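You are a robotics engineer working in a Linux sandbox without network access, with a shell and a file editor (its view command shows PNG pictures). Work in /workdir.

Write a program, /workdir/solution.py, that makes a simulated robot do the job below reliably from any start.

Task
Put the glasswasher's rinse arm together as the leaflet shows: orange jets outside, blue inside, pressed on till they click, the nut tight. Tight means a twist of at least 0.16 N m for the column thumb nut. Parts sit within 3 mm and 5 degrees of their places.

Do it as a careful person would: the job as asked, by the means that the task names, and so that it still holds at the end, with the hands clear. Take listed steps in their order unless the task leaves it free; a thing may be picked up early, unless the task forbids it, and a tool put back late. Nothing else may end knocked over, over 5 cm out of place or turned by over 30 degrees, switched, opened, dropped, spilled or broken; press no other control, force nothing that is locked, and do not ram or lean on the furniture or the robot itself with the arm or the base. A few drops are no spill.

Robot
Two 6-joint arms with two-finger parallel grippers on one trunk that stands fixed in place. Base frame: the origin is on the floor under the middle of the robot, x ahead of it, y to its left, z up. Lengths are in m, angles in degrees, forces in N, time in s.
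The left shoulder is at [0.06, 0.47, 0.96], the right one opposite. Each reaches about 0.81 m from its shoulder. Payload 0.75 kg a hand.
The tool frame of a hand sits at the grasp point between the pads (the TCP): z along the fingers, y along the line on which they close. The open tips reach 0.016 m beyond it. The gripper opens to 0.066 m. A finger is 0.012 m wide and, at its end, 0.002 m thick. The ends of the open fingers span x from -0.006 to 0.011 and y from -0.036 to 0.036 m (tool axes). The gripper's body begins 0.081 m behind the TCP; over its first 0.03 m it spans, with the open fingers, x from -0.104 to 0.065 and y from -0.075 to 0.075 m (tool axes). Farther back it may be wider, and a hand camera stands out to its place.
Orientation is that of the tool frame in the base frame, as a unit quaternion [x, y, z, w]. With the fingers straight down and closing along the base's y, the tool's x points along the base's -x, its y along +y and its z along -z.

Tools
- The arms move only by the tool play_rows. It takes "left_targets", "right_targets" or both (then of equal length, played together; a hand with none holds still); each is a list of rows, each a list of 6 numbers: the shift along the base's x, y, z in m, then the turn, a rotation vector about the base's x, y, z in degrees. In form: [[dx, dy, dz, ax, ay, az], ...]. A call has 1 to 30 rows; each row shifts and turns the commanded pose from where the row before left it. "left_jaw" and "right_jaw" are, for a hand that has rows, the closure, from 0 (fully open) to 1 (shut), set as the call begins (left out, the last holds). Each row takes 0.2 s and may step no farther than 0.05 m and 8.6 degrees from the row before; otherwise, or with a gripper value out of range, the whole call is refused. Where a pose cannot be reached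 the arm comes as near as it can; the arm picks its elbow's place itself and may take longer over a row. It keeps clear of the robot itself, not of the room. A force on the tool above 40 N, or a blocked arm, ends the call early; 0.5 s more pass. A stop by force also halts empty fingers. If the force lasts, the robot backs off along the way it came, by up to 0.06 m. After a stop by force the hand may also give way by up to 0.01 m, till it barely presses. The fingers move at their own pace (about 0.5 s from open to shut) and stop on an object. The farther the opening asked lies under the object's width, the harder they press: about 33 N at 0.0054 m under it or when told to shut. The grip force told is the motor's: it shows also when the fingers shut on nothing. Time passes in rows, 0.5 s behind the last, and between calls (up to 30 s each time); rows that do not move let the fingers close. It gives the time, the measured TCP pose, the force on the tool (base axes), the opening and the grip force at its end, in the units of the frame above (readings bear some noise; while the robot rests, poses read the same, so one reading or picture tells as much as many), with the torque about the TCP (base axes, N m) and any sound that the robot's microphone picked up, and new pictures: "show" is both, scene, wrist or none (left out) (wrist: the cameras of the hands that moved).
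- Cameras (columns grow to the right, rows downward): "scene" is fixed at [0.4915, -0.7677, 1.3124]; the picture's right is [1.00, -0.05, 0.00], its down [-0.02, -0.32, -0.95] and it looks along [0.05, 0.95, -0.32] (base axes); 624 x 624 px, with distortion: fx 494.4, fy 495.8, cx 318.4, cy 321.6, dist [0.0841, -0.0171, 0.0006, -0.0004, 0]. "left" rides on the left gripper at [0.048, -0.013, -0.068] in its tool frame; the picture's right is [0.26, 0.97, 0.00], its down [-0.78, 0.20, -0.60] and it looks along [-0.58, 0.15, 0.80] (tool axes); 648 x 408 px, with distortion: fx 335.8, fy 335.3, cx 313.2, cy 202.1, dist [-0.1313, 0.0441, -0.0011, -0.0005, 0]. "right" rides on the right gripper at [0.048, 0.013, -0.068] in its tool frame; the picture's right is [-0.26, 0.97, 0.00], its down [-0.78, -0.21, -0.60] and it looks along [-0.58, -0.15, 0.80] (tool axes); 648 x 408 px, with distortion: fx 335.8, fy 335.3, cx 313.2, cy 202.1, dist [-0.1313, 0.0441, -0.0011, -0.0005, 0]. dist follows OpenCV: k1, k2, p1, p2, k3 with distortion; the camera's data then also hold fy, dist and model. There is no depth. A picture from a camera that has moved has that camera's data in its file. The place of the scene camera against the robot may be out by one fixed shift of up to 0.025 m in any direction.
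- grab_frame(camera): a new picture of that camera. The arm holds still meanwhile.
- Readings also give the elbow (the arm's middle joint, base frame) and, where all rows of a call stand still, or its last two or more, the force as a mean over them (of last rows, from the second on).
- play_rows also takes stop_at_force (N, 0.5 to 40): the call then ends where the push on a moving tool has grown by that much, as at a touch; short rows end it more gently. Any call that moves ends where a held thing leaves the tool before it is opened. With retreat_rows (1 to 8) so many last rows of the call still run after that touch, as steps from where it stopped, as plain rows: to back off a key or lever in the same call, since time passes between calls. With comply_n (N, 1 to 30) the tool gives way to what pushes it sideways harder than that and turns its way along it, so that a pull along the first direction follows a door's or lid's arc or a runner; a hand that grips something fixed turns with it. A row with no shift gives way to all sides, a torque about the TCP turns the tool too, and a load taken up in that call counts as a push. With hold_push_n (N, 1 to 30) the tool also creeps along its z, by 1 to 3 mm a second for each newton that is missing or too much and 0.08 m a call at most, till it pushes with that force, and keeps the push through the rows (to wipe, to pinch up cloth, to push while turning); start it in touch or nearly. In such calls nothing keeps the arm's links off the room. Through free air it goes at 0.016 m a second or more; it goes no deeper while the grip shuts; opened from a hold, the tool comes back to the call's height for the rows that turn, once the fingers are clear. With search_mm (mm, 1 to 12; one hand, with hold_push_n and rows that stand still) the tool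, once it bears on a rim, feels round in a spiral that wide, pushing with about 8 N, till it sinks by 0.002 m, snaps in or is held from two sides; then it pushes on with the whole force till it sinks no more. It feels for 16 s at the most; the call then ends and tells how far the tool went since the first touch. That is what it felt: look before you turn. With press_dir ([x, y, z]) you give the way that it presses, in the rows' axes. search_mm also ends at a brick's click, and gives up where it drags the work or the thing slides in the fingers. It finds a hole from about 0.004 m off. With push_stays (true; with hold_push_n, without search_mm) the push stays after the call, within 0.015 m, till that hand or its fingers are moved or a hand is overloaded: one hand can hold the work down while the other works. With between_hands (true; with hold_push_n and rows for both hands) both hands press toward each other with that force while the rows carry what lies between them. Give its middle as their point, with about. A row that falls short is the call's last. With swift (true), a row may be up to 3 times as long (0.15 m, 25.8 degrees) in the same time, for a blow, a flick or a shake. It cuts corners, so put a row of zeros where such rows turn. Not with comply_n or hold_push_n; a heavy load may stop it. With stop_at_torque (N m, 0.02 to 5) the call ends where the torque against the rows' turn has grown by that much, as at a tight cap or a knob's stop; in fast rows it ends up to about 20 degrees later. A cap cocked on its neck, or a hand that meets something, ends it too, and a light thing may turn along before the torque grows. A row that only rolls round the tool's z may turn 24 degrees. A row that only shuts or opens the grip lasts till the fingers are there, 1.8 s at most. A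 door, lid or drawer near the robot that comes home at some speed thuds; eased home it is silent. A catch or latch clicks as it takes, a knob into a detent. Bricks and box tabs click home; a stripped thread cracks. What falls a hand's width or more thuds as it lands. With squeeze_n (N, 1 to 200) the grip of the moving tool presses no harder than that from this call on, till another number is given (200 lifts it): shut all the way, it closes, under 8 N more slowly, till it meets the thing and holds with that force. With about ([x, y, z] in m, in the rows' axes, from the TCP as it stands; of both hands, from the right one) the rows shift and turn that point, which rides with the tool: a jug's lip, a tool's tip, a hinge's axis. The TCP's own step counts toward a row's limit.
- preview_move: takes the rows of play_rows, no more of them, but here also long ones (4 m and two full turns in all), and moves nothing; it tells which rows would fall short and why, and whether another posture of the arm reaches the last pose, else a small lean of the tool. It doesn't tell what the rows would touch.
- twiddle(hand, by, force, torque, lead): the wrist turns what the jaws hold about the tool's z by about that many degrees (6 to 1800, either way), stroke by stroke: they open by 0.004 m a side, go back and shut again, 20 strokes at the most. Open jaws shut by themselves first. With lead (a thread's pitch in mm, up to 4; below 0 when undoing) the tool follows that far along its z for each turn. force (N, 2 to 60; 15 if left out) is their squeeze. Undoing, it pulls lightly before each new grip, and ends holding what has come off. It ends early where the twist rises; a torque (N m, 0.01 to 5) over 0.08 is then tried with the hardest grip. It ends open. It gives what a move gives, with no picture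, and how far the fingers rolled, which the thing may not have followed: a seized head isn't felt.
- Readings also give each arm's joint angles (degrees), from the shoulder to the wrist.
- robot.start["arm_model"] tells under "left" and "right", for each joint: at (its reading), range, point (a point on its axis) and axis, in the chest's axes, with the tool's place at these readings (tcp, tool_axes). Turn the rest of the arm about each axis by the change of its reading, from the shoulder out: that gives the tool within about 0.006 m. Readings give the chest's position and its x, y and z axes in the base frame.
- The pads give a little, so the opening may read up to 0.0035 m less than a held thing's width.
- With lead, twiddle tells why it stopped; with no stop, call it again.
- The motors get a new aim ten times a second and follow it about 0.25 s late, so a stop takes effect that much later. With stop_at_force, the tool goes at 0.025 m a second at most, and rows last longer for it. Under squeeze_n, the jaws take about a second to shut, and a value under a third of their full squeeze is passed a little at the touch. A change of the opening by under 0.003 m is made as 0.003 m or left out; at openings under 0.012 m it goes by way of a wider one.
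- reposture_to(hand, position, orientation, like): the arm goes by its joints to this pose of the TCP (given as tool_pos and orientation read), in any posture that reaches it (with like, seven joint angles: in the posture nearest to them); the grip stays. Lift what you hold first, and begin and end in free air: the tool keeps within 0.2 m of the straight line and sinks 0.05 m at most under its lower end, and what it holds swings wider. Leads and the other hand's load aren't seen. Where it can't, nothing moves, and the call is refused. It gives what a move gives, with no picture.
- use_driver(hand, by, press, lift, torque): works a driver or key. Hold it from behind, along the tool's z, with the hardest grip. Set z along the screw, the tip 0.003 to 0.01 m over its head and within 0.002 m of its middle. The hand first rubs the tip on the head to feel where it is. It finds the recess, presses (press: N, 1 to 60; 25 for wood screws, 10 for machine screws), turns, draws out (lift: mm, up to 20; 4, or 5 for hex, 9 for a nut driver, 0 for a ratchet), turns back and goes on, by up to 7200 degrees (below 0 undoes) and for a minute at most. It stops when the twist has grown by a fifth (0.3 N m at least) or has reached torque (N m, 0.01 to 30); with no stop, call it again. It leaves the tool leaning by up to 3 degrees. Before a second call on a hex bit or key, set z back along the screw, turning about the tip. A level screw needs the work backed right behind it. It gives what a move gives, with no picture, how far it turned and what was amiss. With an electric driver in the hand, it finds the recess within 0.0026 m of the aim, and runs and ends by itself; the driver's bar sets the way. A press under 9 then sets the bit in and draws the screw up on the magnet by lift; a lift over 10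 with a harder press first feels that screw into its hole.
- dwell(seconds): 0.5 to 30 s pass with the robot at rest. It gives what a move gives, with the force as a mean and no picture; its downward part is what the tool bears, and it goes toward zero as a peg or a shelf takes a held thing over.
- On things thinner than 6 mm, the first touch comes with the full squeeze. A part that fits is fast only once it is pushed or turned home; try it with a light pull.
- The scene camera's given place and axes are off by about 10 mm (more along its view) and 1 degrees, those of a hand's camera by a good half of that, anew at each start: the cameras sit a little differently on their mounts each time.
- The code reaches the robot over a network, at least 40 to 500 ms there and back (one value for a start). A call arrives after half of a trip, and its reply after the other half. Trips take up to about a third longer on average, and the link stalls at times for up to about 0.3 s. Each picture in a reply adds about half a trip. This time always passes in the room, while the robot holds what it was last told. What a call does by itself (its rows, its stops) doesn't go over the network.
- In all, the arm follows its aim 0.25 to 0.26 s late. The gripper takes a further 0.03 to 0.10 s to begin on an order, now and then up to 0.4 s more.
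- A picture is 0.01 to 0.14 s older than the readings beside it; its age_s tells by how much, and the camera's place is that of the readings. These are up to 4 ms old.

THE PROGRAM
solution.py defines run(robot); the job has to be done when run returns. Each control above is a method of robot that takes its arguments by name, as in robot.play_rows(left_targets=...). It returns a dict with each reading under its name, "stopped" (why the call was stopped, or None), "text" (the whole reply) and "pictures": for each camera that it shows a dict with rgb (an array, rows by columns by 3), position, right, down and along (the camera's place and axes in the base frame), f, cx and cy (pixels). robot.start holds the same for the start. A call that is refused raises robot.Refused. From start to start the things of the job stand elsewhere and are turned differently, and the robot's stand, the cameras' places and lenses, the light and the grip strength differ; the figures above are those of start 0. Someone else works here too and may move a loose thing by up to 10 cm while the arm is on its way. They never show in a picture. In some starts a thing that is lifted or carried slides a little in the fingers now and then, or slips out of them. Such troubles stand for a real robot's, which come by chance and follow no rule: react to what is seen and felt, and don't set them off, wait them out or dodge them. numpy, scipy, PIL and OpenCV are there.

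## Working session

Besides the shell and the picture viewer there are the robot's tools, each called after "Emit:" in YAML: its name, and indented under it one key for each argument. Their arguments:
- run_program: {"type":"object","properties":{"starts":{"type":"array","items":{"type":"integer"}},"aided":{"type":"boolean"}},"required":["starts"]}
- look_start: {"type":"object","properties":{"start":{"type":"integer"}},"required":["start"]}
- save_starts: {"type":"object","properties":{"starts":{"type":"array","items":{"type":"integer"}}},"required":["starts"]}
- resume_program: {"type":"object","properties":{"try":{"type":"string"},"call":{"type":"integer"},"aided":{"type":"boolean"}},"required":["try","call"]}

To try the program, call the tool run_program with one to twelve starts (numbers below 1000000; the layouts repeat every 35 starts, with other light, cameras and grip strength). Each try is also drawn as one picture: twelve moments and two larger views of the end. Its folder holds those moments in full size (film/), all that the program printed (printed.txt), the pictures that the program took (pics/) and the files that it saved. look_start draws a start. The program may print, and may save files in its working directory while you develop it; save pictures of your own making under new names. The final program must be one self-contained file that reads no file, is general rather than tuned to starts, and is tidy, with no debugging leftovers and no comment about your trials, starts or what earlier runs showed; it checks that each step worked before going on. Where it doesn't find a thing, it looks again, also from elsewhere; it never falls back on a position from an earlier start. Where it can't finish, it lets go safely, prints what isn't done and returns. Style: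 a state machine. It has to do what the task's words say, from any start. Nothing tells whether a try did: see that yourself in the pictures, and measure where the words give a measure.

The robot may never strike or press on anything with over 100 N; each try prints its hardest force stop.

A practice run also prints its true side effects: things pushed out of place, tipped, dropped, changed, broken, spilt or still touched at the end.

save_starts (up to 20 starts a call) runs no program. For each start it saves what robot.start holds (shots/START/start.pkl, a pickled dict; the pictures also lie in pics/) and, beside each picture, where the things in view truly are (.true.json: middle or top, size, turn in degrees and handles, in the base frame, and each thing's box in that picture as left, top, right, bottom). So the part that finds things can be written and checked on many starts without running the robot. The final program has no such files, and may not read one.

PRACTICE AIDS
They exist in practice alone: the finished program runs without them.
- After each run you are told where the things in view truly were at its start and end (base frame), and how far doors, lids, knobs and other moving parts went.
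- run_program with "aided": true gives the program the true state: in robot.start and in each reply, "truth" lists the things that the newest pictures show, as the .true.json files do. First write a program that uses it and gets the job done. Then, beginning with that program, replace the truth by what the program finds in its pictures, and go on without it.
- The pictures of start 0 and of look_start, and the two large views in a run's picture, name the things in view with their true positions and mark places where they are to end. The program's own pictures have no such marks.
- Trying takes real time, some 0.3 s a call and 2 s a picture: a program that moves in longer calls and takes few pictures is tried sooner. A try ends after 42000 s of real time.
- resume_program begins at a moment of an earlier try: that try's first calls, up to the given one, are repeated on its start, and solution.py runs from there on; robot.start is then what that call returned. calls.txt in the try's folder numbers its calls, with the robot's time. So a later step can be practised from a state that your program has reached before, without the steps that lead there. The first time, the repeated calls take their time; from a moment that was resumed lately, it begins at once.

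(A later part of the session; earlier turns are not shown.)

```bash
cd /workdir; cat src/40_calibration.py src/50_shapes.py
```

```text
# ------------------------------------------------------------------ self-calibration

TABLE = 0.9
BOARD_THICKNESS = 0.012
BOARD = TABLE + BOARD_THICKNESS
ERROR_SPREAD = np.r_[np.radians([1.0, 0.3, 0.3, 1.8, 1.8, 1.5]), [0.001] * 3, [0.006] * 3, [0.5 * DEG] * 3]

# One finger in tool axes, y counted outward from the inner face of its tip.
FINGER_TIP = np.array([[8.1, 0, 15.8], [-1.3, -0.1, 15.55], [8.5, 2.2, 15.2], [-1.3, 2.2, 15.2]]) * MM
FINGER_KNUCKLE = np.array([[19.1, 6.05, -39.2], [-21.66, 5.59, -40], [18.96, 25.41, -37.33], [-21, 25, -38]]) * MM
FINGER_ROOT = np.array([[28, 6.4, -48], [-25, 6.5, -49], [28, 28, -46], [-25, 28, -46],
                        [32, 8, -62], [-30, 8, -64], [32, 32, -62], [-30, 32, -62]]) * MM
FINGER_EDGES = [(FINGER_TIP[0], FINGER_TIP[1], np.linspace(0.15, 0.85, 8)),
                (FINGER_TIP[1], FINGER_KNUCKLE[1], np.linspace(0.04, 0.85, 20)),
                (np.array([7.92, 0.75, 18.46]) * MM, FINGER_KNUCKLE[2], np.linspace(0.09, 0.85, 20))]


def both_fingers(points, opening):
    return [(points + [0, opening / 2, 0]) * [1, sign, 1] for sign in (-1, 1)]


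def draw_fingers(mask, view, tool, opening):
    for piece in (np.vstack([FINGER_TIP, FINGER_KNUCKLE]), np.vstack([FINGER_KNUCKLE, FINGER_ROOT])):
        for corners in both_fingers(piece, opening):
            corners = carry(tool, corners)
            between = corners[:, None, None] + np.linspace(0, 1, 6)[:, None] * (corners - corners[:, None])[:, :, None]
            cv2.fillConvexPoly(mask, cv2.convexHull(np.round(view.project(between.reshape(-1, 3))).astype(np.int32)), 1)


def finger_mask(view, margin):
    mask = np.zeros(view.rgb.shape[:2], np.uint8)
    draw_fingers(mask, view, view.tool, view.opening)
    return cv2.dilate(mask, cv2.getStructuringElement(cv2.MORPH_ELLIPSE, (2 * margin + 1,) * 2))


def finger_outline(opening):
    """Points on the open fingers' outline in tool axes, and their neighbours along it."""
    return [np.vstack(both_fingers(np.vstack([a + (t[:, None] + ahead) * (b - a) for a, b, t in FINGER_EDGES]), opening))
            for ahead in (0, 0.01)]


def find_finger_edges(hand, views):
    """Where the open fingers' outline lies in a hand's pictures; moves the camera's mount to match it."""
    view = views[0]
    points, ahead = finger_outline(view.opening)

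    def outline(error, pts=points):
        return view.pixels(carry(inverse(nominal_mount(hand.side) @ frame(rot_of(error[3:]), error[:3])), pts))

    def normals(error):
        uv = outline(error)
        across = unit(outline(error, ahead) - uv)[:, ::-1] * [-1, 1]
        outward = uv.reshape(2, -1, 2) - uv.reshape(2, -1, 2).mean(1, keepdims=True)
        return across * np.sign((across * outward.reshape(-1, 2)).sum(1))[:, None]

    bare = np.mean([np.isin(v.colours, (GREEN, WOOD)) * v.rgb.max(2) for v in views], axis=0, dtype=np.float32)
    bare = cv2.GaussianBlur(np.minimum(bare, 100), (0, 0), 4)
    slope = np.dstack([cv2.Sobel(bare, cv2.CV_32F, 1, 0), cv2.Sobel(bare, cv2.CV_32F, 0, 1)])
    shifts = np.array(list(itertools.product(np.arange(-18, 19, 1.5), np.arange(-18, 19, 1.5), range(-27, 28, 3)))) * MM
    local = carry(inverse(nominal_mount(hand.side)), points)
    normal = normals(np.zeros(6))
    scores = np.concatenate([(sample(slope, view.pixels(local - part[:, None])) * normal).sum((1, 2))
                             for part in np.array_split(shifts, 16)])
    error = np.r_[shifts[scores.argmax()], 0, 0, 0]
    for reach in (12, 6, 3):
        uv, normal = outline(error), normals(error)
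        strengths = np.median([edge_strengths(v, uv, normal, reach) for v in views], axis=0)
        offset, strength = nearest_edges(strengths, 0.7 * reach)
        good = (strength > 5) & view.inside(uv, reach)
        found = uv + offset[:, None] * normal
        error = least_squares(lambda e: np.r_[((outline(e) - found) * normal).sum(1)[good], e / ERROR_SPREAD[9:]],
                              error, loss='soft_l1', f_scale=0.5, x_scale=MM).x
    hand.set_errors(np.r_[hand.errors[:9], error])
    return lambda e: ((outline(e) - found) * normal).sum(1)[good]


def top_down(view, xs, ys, height):
    """The pixel that shows each point of a level grid, and whether it lies in the picture."""
    grid = np.stack([*np.meshgrid(xs, ys, indexing='ij'), np.full((len(xs), len(ys)), height)], -1).astype(np.float32)
    local = (grid - view.eye.astype(np.float32)) @ view.camera[:3, :3].astype(np.float32)
    uv = view.pixels(local).astype(np.float32)
    return uv, view.inside(uv) & (local[..., 2] > 0.02)


def surface_features(view):
    """Marks in the grain of the board and the top: their rays, heights, rough places and descriptors."""
    pitch, height = 0.9 * MM, (TABLE + BOARD) / 2
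    middle = view.on_plane([view.size / 2], height)[0]
    xs, ys = (middle[k] + np.arange(-0.27, 0.27, pitch) for k in (0, 1))
    uv, seen = top_down(view, xs, ys, height)
    seen &= sample(finger_mask(view, 6), uv) == 0
    rgb = sample(view.rgb, uv)
    colours = colours_of(rgb)
    green, wood = (cv2.erode(((colours == c) & seen).astype(np.uint8), np.ones((9, 9))) for c in (GREEN, WOOD))
    usable = (green | wood).astype(np.float32)
    light = np.log(rgb.mean(2, dtype=np.float32) + 10)
    around = cv2.GaussianBlur(light * usable, (0, 0), 8) / (cv2.GaussianBlur(usable, (0, 0), 8) + 1e-4)
    grain = (128 + 127 * np.tanh(cv2.GaussianBlur((light - around) * usable, (0, 0), 0.6) * 14)).astype(np.uint8)
    sift = cv2.SIFT_create(contrastThreshold=0.012, edgeThreshold=14)
    marks = {k.pt: k for k in sift.detect(grain, cv2.erode(green | wood, np.ones((5, 5)))) if k.size < 16}
    marks = sorted(marks.values(), key=lambda k: -k.response * k.size)[:1100]
    if len(marks) < 10:
        return None
    for k in marks:
        k.angle = 0
    marks, descriptors = sift.compute(grain, marks)
    at = np.array([k.pt for k in marks])
    places = np.c_[xs[0] + at[:, 1] * pitch, ys[0] + at[:, 0] * pitch, np.full(len(at), height)]
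    heights = np.where(green[tuple(np.round(at[:, ::-1]).astype(int).T)], BOARD, TABLE)
    return (places - view.eye) @ view.camera[:3, :3], heights, descriptors


def drop_to(camera, rays, heights):
    world = np.einsum('...ij,...j->...i', camera[..., :3, :3], rays)
    return camera[..., :3, 3] + world * ((heights - camera[..., 2, 3]) / world[..., 2])[..., None]


def match_features(views, features, gate):
    """Pairs of marks that show the same spot: both views' numbers, both rays and the spot's height."""
    places = [f and drop_to(v.camera, f[0], f[1])[:, :2].astype(np.float32) for v, f in zip(views, features)]
    matches = []
    for a, b in itertools.combinations([k for k, f in enumerate(features) if f], 2):
        (rays_a, heights_a, marks_a), (rays_b, heights_b, marks_b) = features[a], features[b]
        apart = np.hypot(*(places[a][:, None, k] - places[b][:, k] for k in (0, 1)))
        cost = (marks_a ** 2).sum(1)[:, None] + (marks_b ** 2).sum(1) - 2 * marks_a @ marks_b.T
        cost[(apart > 0.05) | (heights_a[:, None] != heights_b)] = 1e9
        best, two = cost.argmin(1), np.partition(cost, 1, axis=1)[:, :2]
        rows = np.arange(len(best))
        keep = (two[:, 0] < 0.75 * two[:, 1]) & (two[:, 0] < 320 ** 2) & (cost.argmin(0)[best] == rows)
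        ia = rows[keep & (apart[rows, best] < gate)]
        if len(ia) >= 8:
            agree = cv2.estimateAffine2D(places[a][ia] / MM, places[b][best[ia]] / MM, ransacReprojThreshold=3)[1]
            ia = ia[agree.ravel() > 0]
        if len(ia) >= 8:
            matches.append((np.full(len(ia), a), np.full(len(ia), b), rays_a[ia], rays_b[best[ia]], heights_a[ia]))
    return [np.concatenate(column) for column in zip(*matches)]


def calibrate(hands, views):
    """Finds the joints' offsets and the cameras' mounts from overlapping pictures of the level top and board.

    Returns how well the pictures then agree (pixels) and how many matched marks the worse-off hand has.
    """
    finger_misfits = [find_finger_edges(h, [v for v in views if v.hand is h]) for h in hands]
    for view in views:
        view.locate()
    features = [surface_features(v) for v in views]

    def adopt(x):
        for k, hand in enumerate(hands):
            hand.set_errors(x[15 * k:15 * k + 15] + x[-1] * np.eye(15)[8])
        for v in views:
            v.locate()

    def transfer(x):
        adopt(x)
        cameras = np.array([v.camera for v in views])
        spot = drop_to(cameras[first], first_rays, heights)
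        local = np.einsum('nji,nj->ni', cameras[second, :3, :3], spot - cameras[second, :3, 3])
        return (local[:, :2] / local[:, 2:] - second_rays[:, :2] / second_rays[:, 2:]) * views[0].focal

    def residuals(x):
        fingers = [misfit(x[15 * k + 9:15 * k + 15]) / 0.5 for k, misfit in enumerate(finger_misfits)]
        return np.r_[(transfer(x) * weights[:, None]).ravel(), np.concatenate(fingers), x / spread]

    spread = np.r_[ERROR_SPREAD, ERROR_SPREAD, 0.01]
    x = np.r_[hands[0].errors, hands[1].errors, 0]
    misfit = np.zeros(0)
    for gate, scales in ((0.05, (20, 8, 4, 2)), (0.008, (2, 1.2, 1.0))):
        matches = match_features(views, features, gate)
        if not matches:
            return math.inf, 0
        first, second, first_rays, second_rays, heights = matches
        for scale in scales:
            misfit = np.linalg.norm(transfer(x), axis=1)
            weights = 1 / np.hypot(1, misfit / scale) / max(1.2, scale / 2)
            x = newton_step(residuals, x, spread / 1000)
        misfit = np.linalg.norm(transfer(x), axis=1)
    counts = [sum(views[a].hand is h or views[b].hand is h for a, b in zip(first, second)) for h in hands]
    return float(np.median(misfit)), min(counts)


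# ------------------------------------------------------------------ the parts' shapes

SOFT = 'soft'
SIGHT_STEPS = np.r_[0.6, 1.2, 2, 3, 4.5, 6, 8, 10:50:3, 50:130:6] * MM


class Turned:
    """A round piece, from the (radius, height) corners of its section in mm, bottom first and outside second.

    A soft corner shows as an edge only where it is part of the outline.
    """

    def __init__(self, corners, x=0.0):
        self.corners = np.array([c[:2] for c in corners], float) * MM
        self.soft = [len(c) > 2 for c in corners]
        self.outward = unit(np.roll(self.corners, -1, 0) - self.corners)[:, ::-1] * [1, -1]
        self.origin = np.array([x, 0, 0])
        self.rims = [self.rim(r, z, int(np.clip(r / (0.4 * MM), 10, 56))) for r, z in self.corners]
        self.cell = 0.1 * MM
        self.first = np.array([0, self.corners[:, 1].min()]) - 8 * self.cell
        cells = np.round((self.corners - self.first) / self.cell).astype(np.int32)
        cells[self.corners[:, 0] == 0, 0] = 0
        section = cv2.fillPoly(np.zeros(cells.max(0)[::-1] + 9, np.uint8), [cells], 1)
        self.core = cv2.erode(section, np.ones((5, 5))) > 0
        self.chunks = [np.vstack([self.rim(*corner, 24)[0] for corner in pair])
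                       for pair in zip(self.corners, self.corners[1:]) if pair[1][1] > pair[0][1]]

    def contains(self, points):
        p = points - self.origin
        column = np.minimum((np.hypot(p[..., 0], p[..., 1]) - self.first[0]) / self.cell, self.core.shape[1] - 1)
        row = np.clip((p[..., 2] - self.first[1]) / self.cell, 0, self.core.shape[0] - 1)
        return self.core[row.astype(int), column.astype(int)]

    def rim(self, radius, height, count):
        angles = (np.arange(count) + 0.5) * 2 * math.pi / count
        c, s = np.cos(angles), np.sin(angles)
        return np.c_[radius * c, radius * s, np.full(count, height)] + self.origin, np.c_[-s, c, 0 * c]

    def edges(self, eye):
        """Points and tangents along the rims and along the flanks as seen from the eye."""
        found = []
        ex, ey, ez = eye - self.origin
        for k, ((radius, height), (points, tangents)) in enumerate(zip(self.corners, self.rims)):
            keep = np.full(len(points), radius > 0)
            if self.soft[k]:
                out = tangents[:, 1] * ex - tangents[:, 0] * ey - radius
                before, after = (out * n[0] + (ez - height) * n[1] for n in self.outward[[k - 1, k]])
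                keep &= before * after < 0
            found.append((points[keep], tangents[keep]))
        for (r0, z0), (r1, z1) in zip(self.corners, self.corners[1:]):
            if z1 - z0 < 2 * MM:
                continue
            cosine = (r0 + (r1 - r0) / (z1 - z0) * (ez - z0)) / max(math.hypot(ex, ey), 1e-6)
            for sign in (-1, 1) if abs(cosine) < 1 else ():
                out = level(math.atan2(ey, ex) + sign * math.acos(cosine))
                found.append(line_points(out * r0 + UP * z0 + self.origin, out * r1 + UP * z1 + self.origin, 2 * MM))
        return found


class Bar:
    """A flat piece, from the corners of its convex outline and its bottom and top, all in mm."""

    def __init__(self, outline, low, high):
        self.outline, self.low, self.high = np.array(outline, float) * MM, low * MM, high * MM
        self.outward = unit(np.roll(self.outline, -1, 0) - self.outline)[:, ::-1] * [1, -1]
        self.lines = [line_points(np.r_[a, z], np.r_[b, z], 5 * MM) for z in (self.low, self.high)
                      for a, b in zip(self.outline, np.roll(self.outline, -1, 0))]
        points = np.vstack([points for points, _ in self.lines])
        middles = np.linspace(-1, 1, 19)[1::2] * points[:, 0].max()
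        self.chunks = [points[np.abs(points[:, 0] - x) < 0.7 * (middles[1] - middles[0])] for x in middles]

    def contains(self, points):
        beyond = points[..., :2] @ self.outward.T - (self.outward * self.outline).sum(1)
        return np.maximum(beyond.max(-1), np.maximum(self.low - points[..., 2], points[..., 2] - self.high)) < -0.3 * MM

    def edges(self, eye):
        return self.lines


def line_points(a, b, spacing):
    count = int(np.clip(np.linalg.norm(b - a) / spacing, 2, 60))
    return a + ((np.arange(count) + 0.5) / count)[:, None] * (b - a), np.tile(unit(b - a), (count, 1))


class Shape:
    """A part's pieces, with z along its axis. Its chunks are convex sets of points that together cover it."""

    def __init__(self, *pieces):
        self.pieces = pieces
        self.chunks = [chunk for piece in pieces for chunk in piece.chunks]
        self.skin = np.vstack(self.chunks)
        self.box = self.skin.min(0), self.skin.max(0)
        self.low, self.high = self.box[0][2], self.box[1][2]
        self.radius = np.hypot(self.skin[:, 0], self.skin[:, 1]).max()

    def hides(self, points, eye):
        """Which of these points (in the part's axes) the part hides from the eye."""
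        along = points[:, None] + unit(eye - points)[:, None] * SIGHT_STEPS[:, None]
        near = np.all((along > self.box[0]) & (along < self.box[1]), -1)
        if near.any():
            near[near] = np.any([piece.contains(along[near]) for piece in self.pieces], 0)
        return near.any(1)

    def edges(self, eye):
        return [np.vstack(column) for column in zip(*(edge for piece in self.pieces for edge in piece.edges(eye)))]

    def draw(self, mask, pose, view):
        for chunk in self.chunks:
            outline = cv2.convexHull(np.round(8 * view.project(carry(pose, chunk))).astype(np.int32))
            cv2.fillConvexPoly(mask, outline, 1, shift=3)
        return mask


def washer(radius, bore, height):
    return Shape(Turned([(bore, -height / 2), (radius, -height / 2), (radius, height / 2), (bore, height / 2)]))


COLUMN = Shape(Turned([(0, 0), (64, 0, SOFT), (63.7, 11), (24, 11, SOFT), (20, 18, SOFT), (20, 34.3), (7, 34.3, SOFT),
                       (7, 80.5, SOFT), (4, 84.4, SOFT), (4, 95.8, SOFT), (3.1, 97), (0, 97)]))
RING = washer(17, 7.45, 11.4)
COLLAR = washer(12.9, 7.5, 9.7)
NUT = Shape(Turned([(4.3, -7.5), (10, -7.5), (10, -3.4, SOFT), (14.8, -3.4), (14.8, 7.5), (4.3, 7.5)]))
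JET = Shape(Turned([(0, 0), (4.2, 0, SOFT), (4.2, -10), (7.9, -10), (8.1, 5, SOFT), (5, 10), (1.4, 10),
                    (1.4, 9.5, SOFT), (0, 9.5)]))
SPIGOTS = (-0.125, -0.065, 0.065, 0.125)
HUB = Turned([(7.45, 0, SOFT), (21, 0), (21, 26.6), (7.45, 26.6)])
BAR = Bar([(-145.5, -7.5), (-137, -13.5), (137, -13.5), (145.5, -7.5),
           (145.5, 7.5), (137, 13.5), (-137, 13.5), (-145.5, 7.5)], 1.5, 18)
ARM = Shape(HUB, BAR, *(Turned([(0, 18), (3.9, 18, SOFT), (3.9, 25.5, SOFT), (2.5, 27.3, SOFT), (1.5, 27.3),
                                (1.5, 26.8, SOFT), (0, 26.8)], x) for x in SPIGOTS))


# ------------------------------------------------------------------ fitting a shape to pictures

def freedom(shift, tilt=0.0, turn=0.0, rise=None, axes=np.eye(3)):
    """The spreads of a pose along and about some axes, as columns of steps: sideways, tilting, turning, rising."""
    spreads = [shift, shift, shift if rise is None else rise, tilt, tilt, turn]
    return (np.kron(np.eye(2), axes) * spreads)[:, np.nonzero(spreads)[0]]


def seen_edges(shape, pose, view, others=()):
    """The shape's edges that the view shows: their points (part axes), pixels and normals in the picture."""
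    eye = carry(inverse(pose), view.eye)
    points, tangents = shape.edges(eye)
    uv = view.project(carry(pose, points))
    keep = view.inside(uv, 3) & (sample(view.hidden, uv) == 0)
    keep[keep] = ~shape.hides(points[keep], eye)
    for other, other_pose in others:
        if np.linalg.norm((other_pose - pose)[:2, 3]) < shape.radius + other.radius + 0.05:
            into = inverse(other_pose)
            keep[keep] = ~other.hides(carry(into @ pose, points[keep]), carry(into, view.eye))
    points, uv = points[keep], uv[keep]
    return points, uv, unit(view.project(carry(pose, points + 1e-4 * tangents[keep])) - uv)[:, ::-1] * [-1, 1]


def slide(shape, guess, views, radius, others=(), plane=np.eye(3)[:2]):
    """The guess, slid in a plane by up to radius to where its edges best match the pictures, and how well."""
    pitch = 2.5 * min(np.linalg.norm(v.eye - guess[:3, 3]) / v.focal[0] for v in views)
    line = np.arange(-round(radius / pitch), round(radius / pitch) + 1) * pitch
    shifts = np.array([(x, y) for x in line for y in line if math.hypot(x, y) <= radius + pitch]) @ plane
    scores, count = np.zeros(len(shifts)), 1
    for view in views:
        points, uv, normals = seen_edges(shape, guess, view, others)
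        keep = slice(None, None, len(points) // 120 + 1)
        doubled = np.c_[normals[keep, 0] ** 2 - normals[keep, 1] ** 2, 2 * normals[keep, 0] * normals[keep, 1]]
        count += len(doubled)
        if len(points):
            moved = view.project(carry(guess, points[keep]).astype(np.float32) + shifts[:, None].astype(np.float32))
            scores += ((sample(view.grain, moved) * doubled).sum(2) * view.inside(moved)).sum(1) / 1000
    best = (scores - np.linalg.norm(shifts, axis=1) / radius).argmax()
    return shifted(guess, shifts[best]), scores[best] / count ** 0.7


class Fit:
    """A shape's pose that best matches the edges in some views, starting from a guess with given freedom."""

    def __init__(self, shape, guess, free, views, others=(), reaches=(12, 8, 5, 3, 3)):
        self.shape, self.guess, self.free, self.views, self.others = shape, guess, free, views, others
        self.x = np.zeros(free.shape[1])
        self.score, self.count, self.doubt = 0.0, 0, np.full(6, np.inf)
        for reach in reaches:
            if not self.improve(reach):
                return
        self.judge()

    @property
    def pose(self):
        return nudged(self.guess, self.free @ self.x)

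    def matches(self, reach):
        pose = self.pose
        for view in self.views:
            points, uv, normals = seen_edges(self.shape, pose, view, self.others)
            if len(points):
                offsets, strengths = nearest_edges(edge_strengths(view, uv, normals, reach + 1), 0.6 * reach)
                yield view, points, uv + offsets[:, None] * normals, normals, offsets, strengths

    def improve(self, reach):
        matches = list(self.matches(reach))
        if not matches:
            return False

        def misfits(x):
            pose = nudged(self.guess, self.free @ x)
            return np.concatenate([((view.project(carry(pose, points)) - found) * normals).sum(1)
                                   for view, points, found, normals, _, _ in matches])

        value, slopes = slopes_of(misfits, self.x, np.full(len(self.x), 1e-3))
        trust = np.concatenate([np.clip((m[5] - 3) / 15, 0, 1) for m in matches])
        scale, step = 0.25 * reach, np.zeros(len(self.x))
        for widen in (3, 2, 1.4, 1, 1):
            weights = trust / (1 + ((value + slopes @ step) / (scale * widen)) ** 2) ** 2 / (2 * scale) ** 2
            normal = slopes.T @ (slopes * weights[:, None]) + np.eye(len(step))
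            step = -np.linalg.solve(normal, slopes.T @ (weights * value) + self.x)
        self.x = self.x + step
        self.doubt = np.sqrt(np.diag(self.free @ np.linalg.inv(normal) @ self.free.T))
        return True

    def judge(self):
        """The score is the share of the shape's visible edges that the pictures bear out."""
        support = [np.clip((m[5] - 3) / 10, 0, 1) * np.exp(-0.5 * (m[4] / 1.2) ** 2) for m in self.matches(3)]
        self.count = sum(map(len, support))
        self.score = float(sum(s.sum() for s in support) / (self.count + 5))
```

```bash
cd /workdir; cat src/70_planning.py src/75_scene.py
```

```text
# ------------------------------------------------------------------ keeping clear of things

def finger_points(corners):
    """Points on both fingers while they are shut, and the way that each moves as they open."""
    return np.vstack(both_fingers(corners, 0)), np.repeat([-0.5, 0.5], len(corners))


def along_finger(fractions):
    sections = np.vstack([FINGER_TIP + t * (FINGER_KNUCKLE - FINGER_TIP) for t in fractions])
    return np.vstack([sections, (sections[::2] + sections[1::2]) / 2])


def body_points():
    face = [(x, y) for x in np.linspace(-104, 65, 8) for y in np.linspace(-75, 75, 7)]
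    points = [(x, y, -81) for x, y in face] + [(x, y, -111) for x, y in face if x in (-104, 65) or abs(y) == 75]
    points += itertools.product((32, 64), (-29, 0, 29), (-56,))
    points += [(55 * math.cos(a), 55 * math.sin(a), z) for a in np.arange(8) * math.pi / 4 for z in (-160, -220)]
    return np.array(points) * MM, np.zeros(len(points))


HAND_POINTS = (body_points(), finger_points(along_finger((0, 0.1, 0.2))),
               finger_points(np.vstack([along_finger(np.linspace(0.33, 1, 6)), FINGER_ROOT])))
# The room kept beside and below the hand's body, its fingertips and the rest of its fingers.
TIGHT = np.array([(8, 5), (2, -3), (3, 0)]) * MM
ROOMY = np.array([(16, 12), (4, -2), (6, 3)]) * MM
TRANSIT = np.array([(22, 15), (14, 12), (14, 12)]) * MM


class Obstacles:
    """A map of how high things stand."""

    def __init__(self, heights):
        self.heights = heights
        self.widened = {}

    def under(self, points, aside=0.0):
        """The greatest height within some distance of each point."""
        cells = round(aside / CELL)
        if cells not in self.widened:
            kernel = cv2.getStructuringElement(cv2.MORPH_ELLIPSE, (2 * cells + 1,) * 2)
            self.widened[cells] = cv2.dilate(self.heights, kernel)
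        return self.widened[cells][cells_of(points)]

    def clear(self, tools, openings, margins, load=None):
        """For each tool pose, whether the hand and its load (points in tool axes) keep these margins."""
        groups = list(zip(HAND_POINTS, margins))
        if load is not None:
            groups.append(((load, np.zeros(len(load))), margins[1]))
        openings = np.broadcast_to(openings, len(tools))
        clear = np.ones(len(tools), bool)
        for (points, spread), (aside, below) in groups:
            local = np.c_[points, np.ones(len(points)), spread].astype(np.float32)
            for batch in np.array_split(np.flatnonzero(clear), clear.sum() // 2000 + 1):
                axes = np.dstack([tools[batch, :3], tools[batch, :3, 1] * openings[batch, None]]).astype(np.float32)
                world = local @ axes.transpose(0, 2, 1)
                clear[batch] = (world[..., 2] > self.under(world, aside) + below).all(1)
        return clear


def lifted(q, angle):
    """The joint readings with the whole arm raised at its shoulder."""
    return q - np.eye(6)[1] * angle


def find_route(hand, goal, obstacles, opening, load=None):
    """Corners in joint space of a free way to the goal, rising first and coming down last; None if there is none."""
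    def clear(a, b, margins):
        way = np.linspace(a, b, 2 + int(np.abs(b - a).max() / (1.5 * DEG)))
        return obstacles.clear(np.array([hand.pose_at(q) for q in way]), opening, margins, load).all()

    rises = np.radians([0, 3, 6, 10, 15, 22])
    starts, ends = ([a for a in rises if clear(lifted(q, a), lifted(q, a), TRANSIT)] for q in (hand.q, goal))
    for up, down in sorted(itertools.product(starts, ends), key=lambda pair: sum(pair) + max(pair)):
        if clear(lifted(hand.q, up), lifted(goal, down), TRANSIT):
            return [lifted(hand.q, up)] * int(up > 0) + [lifted(goal, down)] + [goal] * int(down > 0)
    return None


# ------------------------------------------------------------------ ways to hold the parts

TURNS = np.radians(np.arange(0, 360, 15))
FLIP = frame(rot_x(math.pi))


def hold_of(pitch, past, x=3.4, height=0.0, twist=0.0):
    """A part's pose in the tool frame. The fingers lean against its axis by pitch and reach past its middle (mm)."""
    axes = attitude(twist * DEG, pitch * DEG)
    return inverse(frame(axes, UP * height * MM - axes @ [x * MM, 0, FINGER_TIP[0, 2] - past * MM]))


def pitch_of(hold):
    """How far the fingers lean against the axis of the part that they hold."""
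    return np.arctan2(-hold[..., 0, 2], -hold[..., 2, 2])


class Grips:
    """The ways to hold one shape: its poses in the tool frame, its width in each, and the turns that leave it alike."""

    def __init__(self, holds, widths, turns, pitches, flips=False):
        self.holds = np.array(holds)
        self.widths = np.broadcast_to(np.array(widths) * MM, len(holds))
        self.alike = np.array([frame(rot_z(a)) @ flip for a in turns for flip in [np.eye(4), FLIP][:1 + flips]])
        self.pitches, self.flips = np.radians(pitches), flips

    def tools(self, poses, holds):
        """The tool's pose for each pose of the part, each hold and each turn."""
        return poses[:, None, None] @ self.alike @ np.linalg.inv(holds)[:, None]

    def mountable(self, holds, spare=0.0):
        pitch = pitch_of(holds)
        return (pitch > self.pitches[0] - spare) & (pitch < self.pitches[1] + spare) & (np.abs(holds[..., 1, 2]) < 0.3)


def washer_grips(width):
    holds = [hold_of(p, np.interp(abs(p), [0, 30, 45, 60, 90], [3.2, 1.7, 1.7, 3, 5])) for p in np.arange(-82.5, 91, 7.5)]
    return Grips(holds, width, TURNS, (-31, 38), flips=True)


ALL_PITCHES = np.arange(-172.5, 181, 7.5)
END_TO_END = [frame(rot_x(a * DEG), [3.4 * MM, 0, 11 * MM]) for a in (-90, 90)]
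GRIPS = {
    COLUMN: Grips([hold_of(p, 8, height=28) for p in np.arange(-7.5, 31, 7.5)], 40, TURNS, (-8, 31)),
    RING: washer_grips(34),
    COLLAR: washer_grips(25.8),
    ARM: Grips([hold_of(p, 7.7, height=16, twist=t) for p in np.arange(-22.5, 38, 7.5) for t in (-20, 0, 20)],
               42, (0, math.pi), (-23, 38)),
    JET: Grips([hold_of(p, 5.2) for p in ALL_PITCHES] + END_TO_END, [16] * len(ALL_PITCHES) + [20, 20], TURNS, (-53, 23)),
    NUT: Grips([hold_of(p, 5) if p else hold_of(0, 5.7, x=0.4) for p in ALL_PITCHES], 29.6, TURNS, (-1, 1))}


# ------------------------------------------------------------------ choosing a hand and a grasp

COMFORT = np.radians([10, 10, 20, 20, 6, 12])
WIDE_SPARE, NARROW_SPARE = 16 * MM, 9 * MM
RESTAGE = 25.0
Choice = collections.namedtuple('Choice', 'cost hand tool opening hold width seat')


def posture_costs(q):
    """Grows as joints come near the ends of their ranges; infinite where out of reach."""
    near = np.clip(1 - np.minimum(q - JOINT_MIN, JOINT_MAX - q) / COMFORT, 0, 1)
    return np.nan_to_num(8 * (near ** 2).sum(-1), nan=np.inf)


def travel_costs(hand, q):
    return np.nan_to_num(np.abs(q - hand.q).max(-1) / (80 * DEG), nan=np.inf)


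def hover_over(tools):
    """Where a hand waits above a grasp, with the place in view between its fingers."""
    return shifted(tools, 25 * MM * UP - 28 * MM * tools[..., :3, 2])


def grasp_costs(hand, obstacles, tools, widths, others, slack=0.0):
    """What each tool pose costs a hand, and how far it may open there.

    The function others gives further poses that it must be able to take on its way there.
    """
    shape = tools.shape[:-2]
    tools, widths = tools.reshape(-1, 4, 4), np.broadcast_to(widths, shape).ravel()
    costs, openings = np.full(len(tools), np.inf), widths + NARROW_SPARE
    live = np.flatnonzero((np.abs(tools[:, 2, 1]) < 0.3) & (tools[:, 2, 2] < -0.49))
    costs[live] = posture_costs(hand.joints_for(tools[live]))
    live = live[np.isfinite(costs[live])]
    for further in others(tools[live]):
        costs[live] = np.maximum(costs[live], posture_costs(hand.joints_for(further)))
    live = live[np.isfinite(costs[live])]
    live = live[obstacles.clear(tools[live], openings[live], TIGHT + slack)]
    live = live[np.all([obstacles.clear(way, openings[live], TIGHT) for way in others(tools[live])], 0)]
    roomy = obstacles.clear(tools[live], widths[live] + WIDE_SPARE, ROOMY + slack)
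    openings[live[roomy]] = widths[live[roomy]] + WIDE_SPARE
    total = np.full(len(tools), np.inf)
    total[live] = costs[live] + 6 * ~roomy + 6 * (1 + tools[live, 2, 2]) + 25 * np.abs(tools[live, 2, 1])
    return total.reshape(shape), openings.reshape(shape)


class Seat:
    """Where a part belongs: its pose there, how far it slides down to it, and what it slides onto."""
    GAP = 20 * MM
    SLACK = np.array([(0, 7), (0, -3), (0, -3)]) * MM

    def __init__(self, pose, slide, spigot=None, cost=0.0):
        self.pose, self.slide, self.spigot, self.cost = pose, slide, spigot, cost

    def lookout(self, hand, tools, shape):
        """The tool's pose above the seat and to one side, so that the part doesn't hide what it goes onto."""
        pitch = np.arcsin(-tools[..., 2, 0])
        ahead = np.interp(pitch / DEG, [-45, 0, 15, 38], [20, 24, 14, -3])[..., None] * MM
        aside = 42 * MM * (shape is ARM) * -np.sign(hand.mount[1, 3])
        return shifted(tools, UP * (self.slide + self.GAP) - ahead * unit(tools[..., :3, 0] * [1, 1, 0])
                       + aside * tools[..., :3, 1])


def stage_poses(shape, board, obstacles):
    """Poses in which a part could be laid down on free spots of the board or just in front of it, and their costs."""
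    xs, ys = np.linspace(-0.26, 0.26, 14), np.r_[-BOARD_SIZE[1] / 2 - 0.031, np.linspace(-0.102, 0.08, 5)]
    spots = carry(board.pose, [(x, y, 0) for x in xs for y in ys])
    off_board = board.beyond(spots) > 0
    spots[:, 2] = np.where(off_board, TABLE, BOARD)
    free = obstacles.under(spots, min(shape.radius, 0.02) + 0.012) < spots[:, 2] + 2 * MM
    ways = [(frame(), 0)]
    if shape in (JET, NUT):
        ways += [(frame(lying(math.pi / 2, a)), 20 * (shape is NUT)) for a in TURNS[::1 if shape is JET else 3]]
    if shape is ARM:
        ways = [(frame(rot_z(a)), 10) for a in TURNS[:12]]
    poses = np.array([shifted(way, spots[free][k] - UP * carry(way, shape.skin)[:, 2].min())
                      for way, _ in ways for k in range(free.sum())]).reshape(-1, 4, 4)
    costs = np.concatenate([cost + 4.0 * off_board[free] for _, cost in ways])
    skin = shape.skin[::len(shape.skin) // 60 + 1]
    world = skin @ poses[:, :3, :3].transpose(0, 2, 1) + poses[:, None, :3, 3]
    fits = (world[..., 2] > obstacles.under(world, 0.01) - 2 * MM).all(1)
    return poses[fits], costs[fits]


class Planner:
    """Finds the cheapest way to bring a part to one of its seats: at once, or by laying it down and taking it anew."""

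    def __init__(self, hands, board, obstacles, shape, seats):
        self.hands, self.board, self.obstacles, self.shape, self.seats = hands, board, obstacles, shape, seats
        self.grips = GRIPS[shape]

    def at_rest(self, hand, poses, holds, widths):
        tools = self.grips.tools(poses, holds)
        costs, openings = grasp_costs(hand, self.obstacles, tools, widths[:, None], lambda t: [hover_over(t)])
        return tools, costs + 6 * np.abs(holds[:, 1, 2:3]), openings

    def at_seat(self, hand, seat, holds, widths):
        def way_there(tools):
            return [shifted(tools, UP * (seat.slide + 8 * MM)), seat.lookout(hand, tools, self.shape)]

        tools = self.grips.tools(seat.pose[None], holds)[0]
        costs, openings = grasp_costs(hand, self.obstacles, tools, widths[:, None], way_there, seat.SLACK)
        costs += seat.cost + 4 * np.clip(pitch_of(holds) / (45 * DEG) + 0.3, 0, None)[:, None] ** 2
        if self.shape is NUT:
            costs += np.nan_to_num(np.abs(hand.joints_for(tools)[..., 5] - STROKE[0]) / (10 * DEG))
        return tools, costs, openings

    def direct(self):
        """Per hand and hold, what it costs to go straight to the best seat."""
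        grips = self.grips
        can = grips.mountable(grips.holds)
        costs = np.full((len(self.hands), len(can)), np.inf)
        for row, hand in zip(costs, self.hands):
            for seat in self.seats:
                row[can] = np.minimum(row[can], self.at_seat(hand, seat, grips.holds[can], grips.widths[can])[1].min(1))
        return costs

    def staged(self):
        """The stage poses, what the rest of the way costs from each, and the same per hand and hold."""
        poses, extra = stage_poses(self.shape, self.board, self.obstacles)
        extra += 12 * np.linalg.norm(poses[:, :2, 3] - self.seats[0].pose[:2, 3], axis=1)
        grasps = np.full((len(self.hands), len(poses), len(self.grips.holds)), np.inf)
        for (h, hand), first in itertools.product(enumerate(self.hands), range(0, len(poses), 50)):
            batch = slice(first, first + 50)
            grasps[h, batch] = self.at_rest(hand, poses[batch], self.grips.holds, self.grips.widths)[1].min(2)
        onward = self.direct
        for _ in range(3):
            resting = RESTAGE + extra + (grasps + onward[:, None]).min((0, 2))
            onward = np.minimum(self.direct, (grasps + resting[:, None]).min(1, initial=np.inf))
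        return poses, resting, onward

    def best_pick(self, pose, onward):
        choices = []
        for hand, rest in zip(self.hands, onward):
            tools, costs, openings = (a[0] for a in self.at_rest(hand, pose[None], self.grips.holds, self.grips.widths))
            costs = costs + rest[:, None] + travel_costs(hand, hand.joints_for(tools))
            best = np.unravel_index(costs.argmin(), costs.shape)
            choices.append(Choice(costs[best], hand, tools[best], openings[best], self.grips.holds[best[0]],
                                  self.grips.widths[best[0]], None))
        return min(choices, key=lambda choice: choice.cost)

    def pick(self, pose, roughly=False):
        """The best grasp of the part where it lies. Roughly: taking it that laying it down would always help."""
        hoped = np.minimum(self.direct, self.direct.min() + RESTAGE + 8)
        choice = self.best_pick(pose, hoped)
        direct = self.best_pick(pose, self.direct)
        return choice if roughly or direct.cost <= choice.cost < np.inf else self.best_pick(pose, self.staged[2])

    def place(self, hand, hold, width, may_mount):
        """The best place to bring the part that a hand holds."""
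        def best_of(tools, costs, openings, seat=None):
            costs = costs + travel_costs(hand, hand.joints_for(tools))
            best = np.unravel_index(costs.argmin(), costs.shape)
            return Choice(costs[best], hand, tools[best], openings[best], hold, width, seat)

        holds, widths = hold[None], np.array([width])
        choices = [best_of(*self.at_seat(hand, seat, holds, widths), seat) for seat in self.seats if may_mount]
        if not any(choice.cost < self.direct.min() + RESTAGE + 10 for choice in choices):
            poses, resting, _ = self.staged
            if len(poses):
                tools, costs, openings = self.at_rest(hand, poses, holds, widths)
                choices.append(best_of(tools, costs + np.minimum(resting, 1000)[:, None, None], openings))
        return min(choices, key=lambda choice: choice.cost, default=None)


def cheapest(hands, obstacles, tools, width, others, slack=0.0):
    """The best of some tool poses, for whichever hand."""
    choices = []
    for hand in hands:
        costs, openings = grasp_costs(hand, obstacles, tools, width, others, slack)
        costs += travel_costs(hand, hand.joints_for(tools))
        best = costs.argmin()
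        choices.append(Choice(costs[best], hand, tools[best], openings[best], frame(), width, None))
    return min(choices, key=lambda choice: choice.cost)


def plan_slide(hands, obstacles, pose, shift):
    """The grasp by which the column is best slid over the board."""
    grips = GRIPS[COLUMN]
    return cheapest(hands, obstacles, grips.tools(pose[None], grips.holds).reshape(-1, 4, 4), grips.widths[0],
                    lambda t: [hover_over(t), shifted(t, shift), shifted(t, shift + 0.06 * UP)])


def plan_touch(hands, obstacles, place, point):
    """The pose in which a point of the tool best presses on a place from above."""
    axes = [attitude(yaw, pitch) for yaw in TURNS for pitch in np.radians([-30, -15, 0, 15, 30])]
    tools = np.array([frame(a, place - a @ point) for a in axes])
    return cheapest(hands, obstacles, tools, 0.02, lambda t: [hover_over(t)], Seat.SLACK)


def look_pose(hands, obstacles, point, distance, earlier=(), near=None):
    """A hand and its joint readings for a steep, free view of a point, from elsewhere than some earlier eyes."""
    axes = np.array([attitude(yaw, pitch) for yaw in TURNS for pitch in np.radians([-30, -15, 0, 15, 30, 45])])
    options = []
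    for hand in hands:
        ray = unit(hand.mount[:3, 2] + UP * np.interp(distance, [0.15, 0.25], [0.9, 0.2]))
        eyes = point - distance * axes @ ray
        tools = np.array([frame(a, eye - a @ hand.mount[:3, 3]) for a, eye in zip(axes, eyes)])
        q = hand.joints_for(tools)
        sight = point + np.linspace(0.15, 1, 30)[:, None] * (eyes - point)[:, None]
        costs = posture_costs(q) + 15 * (1 + (axes @ ray)[:, 2]) + travel_costs(hand, q)
        costs += 20 * (sight[..., 2] < obstacles.under(sight, 0.012)).any(1)
        costs += np.where(obstacles.clear(tools, FULL_OPENING, TRANSIT), 0, np.inf)
        costs += sum(25 * np.exp(-(np.linalg.norm(eyes - eye, axis=1) / 0.08) ** 2) for eye in earlier)
        if near is not None:
            costs += np.nan_to_num(np.abs(q - near).max(1)) / (40 * DEG)
        options.append((costs.min(), hand, q[costs.argmin()]))
    cost, hand, q = min(options, key=lambda option: option[0])
    return (hand, q) if np.isfinite(cost) else (None, None)


# ------------------------------------------------------------------ the job's parts and their seats

STUD_TOP = COLUMN.high
# How high each part's own origin sits on the column, or a jet's on the arm.
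SEAT_HEIGHTS = {RING: 41.3 * MM, ARM: 47.3 * MM, COLLAR: 78.8 * MM, NUT: 99.3 * MM, JET: 28 * MM}
NUT_TRAVEL, THREAD_PITCH = 7.7 * MM, 1.25 * MM
STROKE = np.radians([-160, 160])


class Part:
    def __init__(self, name, shape, colours, spigots=()):
        self.name, self.shape, self.colours, self.spigots = name, shape, colours, spigots
        self.pose = None
        self.spigot = None
        self.mounted = self.clicked = self.done = False
        self.setbacks = self.moves = self.turned = 0


class Scene:
    """What is known of the board, the parts (in the leaflet's order) and the things round them."""

    def __init__(self, hands, board):
        self.hands, self.board = hands, board
        self.column, self.arm = Part('column', COLUMN, (PALE,)), Part('rinse arm', ARM, (PALE,))
        self.parts = [self.column, Part('white ring', RING, (PALE,)), self.arm,
                      *(Part('blue jet', JET, (BLUE,), SPIGOTS[1:3]) for _ in range(2)),
                      *(Part('orange jet', JET, (ORANGE,), SPIGOTS[::3]) for _ in range(2)),
                      Part('red collar', COLLAR, (RED,)), Part('thumb nut', NUT, (PALE,))]
        self.ground = np.full((len(XS), len(YS)), TABLE, np.float32)

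    def lay_ground(self, clutter):
        self.ground = clutter
        stamp(self.ground, BOARD_SHAPE.chunks, self.board.pose)
        for peg in PEGS:
            stamp(self.ground, PEG.chunks, self.board.pose @ frame(None, peg))

    def things(self, *without):
        return [(part.shape, part.pose) for part in self.parts if part.pose is not None and part not in without]

    def obstacles(self, *without, more=()):
        heights = self.ground.copy()
        for shape, pose in [*self.things(*without), *more]:
            stamp(heights, shape.chunks, pose)
        return Obstacles(heights)

    def on_column(self, shape, yaw=0.0):
        return frame(rot_z(yaw), carry(self.column.pose, UP * SEAT_HEIGHTS[shape]))

    def on_arm(self, spigot, arm=None):
        return (self.arm.pose if arm is None else arm) @ frame(None, [spigot, 0, SEAT_HEIGHTS[JET]])

    def restack(self):
        """Moves the mounted parts along with the column and the arm."""
        for part in self.parts[1:]:
            if part.mounted and part.shape is JET:
                part.pose = self.on_arm(part.spigot)
            elif part.mounted:
                run_down = min(NUT_TRAVEL, part.turned / (2 * math.pi) * THREAD_PITCH)
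                axes = part.pose[:3, :3] if part.shape is ARM else None
                part.pose = frame(axes, self.on_column(part.shape)[:3, 3] - UP * run_down)

    def seats(self, part, arm=None):
        """Where a part may go now, or would with the arm mounted in a given pose."""
        if part.shape is JET:
            arm = frame(rot_z(heading((self.arm.pose if arm is None else arm)[:3, 0])), self.on_column(ARM)[:3, 3])
            taken = [other.spigot for other in self.parts if other.mounted and other is not part]
            return [Seat(self.on_arm(x, arm), 9.3 * MM, x) for x in part.spigots if x not in taken]
        slide = STUD_TOP - SEAT_HEIGHTS[part.shape] - part.shape.low
        return [Seat(self.on_column(part.shape), slide)]

    def planner(self, part, arm=None, roughly=False):
        if part is self.arm:
            yaws = [(yaw, 0) for yaw in TURNS[:12]] if roughly else self.arm_yaws()
            seats = [Seat(self.on_column(ARM, yaw), STUD_TOP - SEAT_HEIGHTS[ARM], cost=cost) for yaw, cost in yaws]
            return Planner(self.hands, self.board, self.obstacles(part), ARM, seats)
        obstacles = self.obstacles(part) if arm is None else self.obstacles(part, self.arm, more=[(ARM, arm)])
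        return Planner(self.hands, self.board, obstacles, part.shape, self.seats(part, arm))

    def arm_yaws(self):
        """The ways that the arm may point on the column, with what each adds to the cost of the remaining parts."""
        todo = [part for part in self.parts[3:] if part.pose is not None and not part.mounted]
        costs = []
        for yaw in TURNS[:12]:
            arm = self.on_column(ARM, yaw)
            planners = [(part, self.planner(part, arm)) for part in todo]
            cost = sum(min(planner.pick(part.pose, roughly=True).cost, 150) for part, planner in planners)
            for part, planner in planners:
                for seat in planner.seats if part.shape is JET else ():
                    single = Planner(self.hands, self.board, planner.obstacles, JET, [seat])
                    cost += min(single.direct[:, single.grips.mountable(single.grips.holds) &
                                              (pitch_of(single.grips.holds) < -36 * DEG)].min(), 150) / 2
            costs.append(cost)
        return [(yaw, cost - min(costs)) for yaw, cost in zip(TURNS, costs)]

    def best_stand(self):
        """Where the column should stand: wholly on the board, within reach from above, and near where it is."""
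        here = self.column.pose[:3, 3] * [1, 1, 0] + UP * BOARD
        shifts = np.array([(x, y, 0) for x in range(-90, 91, 5) for y in range(-90, 91, 5)]) * MM
        places, far = here + shifts, np.linalg.norm(shifts, axis=1)
        overhang = np.clip(self.board.beyond(places) + 0.056, 0, None)
        elbows = np.fmax(*(hand.joints_for(shifted(np.tile(frame(attitude(0)), (len(places), 1, 1)), places + UP * 0.135))
                           [:, 2] for hand in self.hands))
        stretch = np.nan_to_num(np.clip(36 - elbows / DEG, 0, None), nan=100)
        others = self.obstacles(self.column)
        way = here + np.linspace(0.2, 1, 5)[:, None, None] * shifts
        in_the_way = np.sum([(others.under(way, r) > BOARD + 3 * MM).any(0) for r in (0.06, 0.066, 0.076)], 0)
        costs = 100 * far + 5 * (far > 0) + 600 * overhang + 1.5 * stretch + 10 * in_the_way
        return places[costs.argmin()]
```

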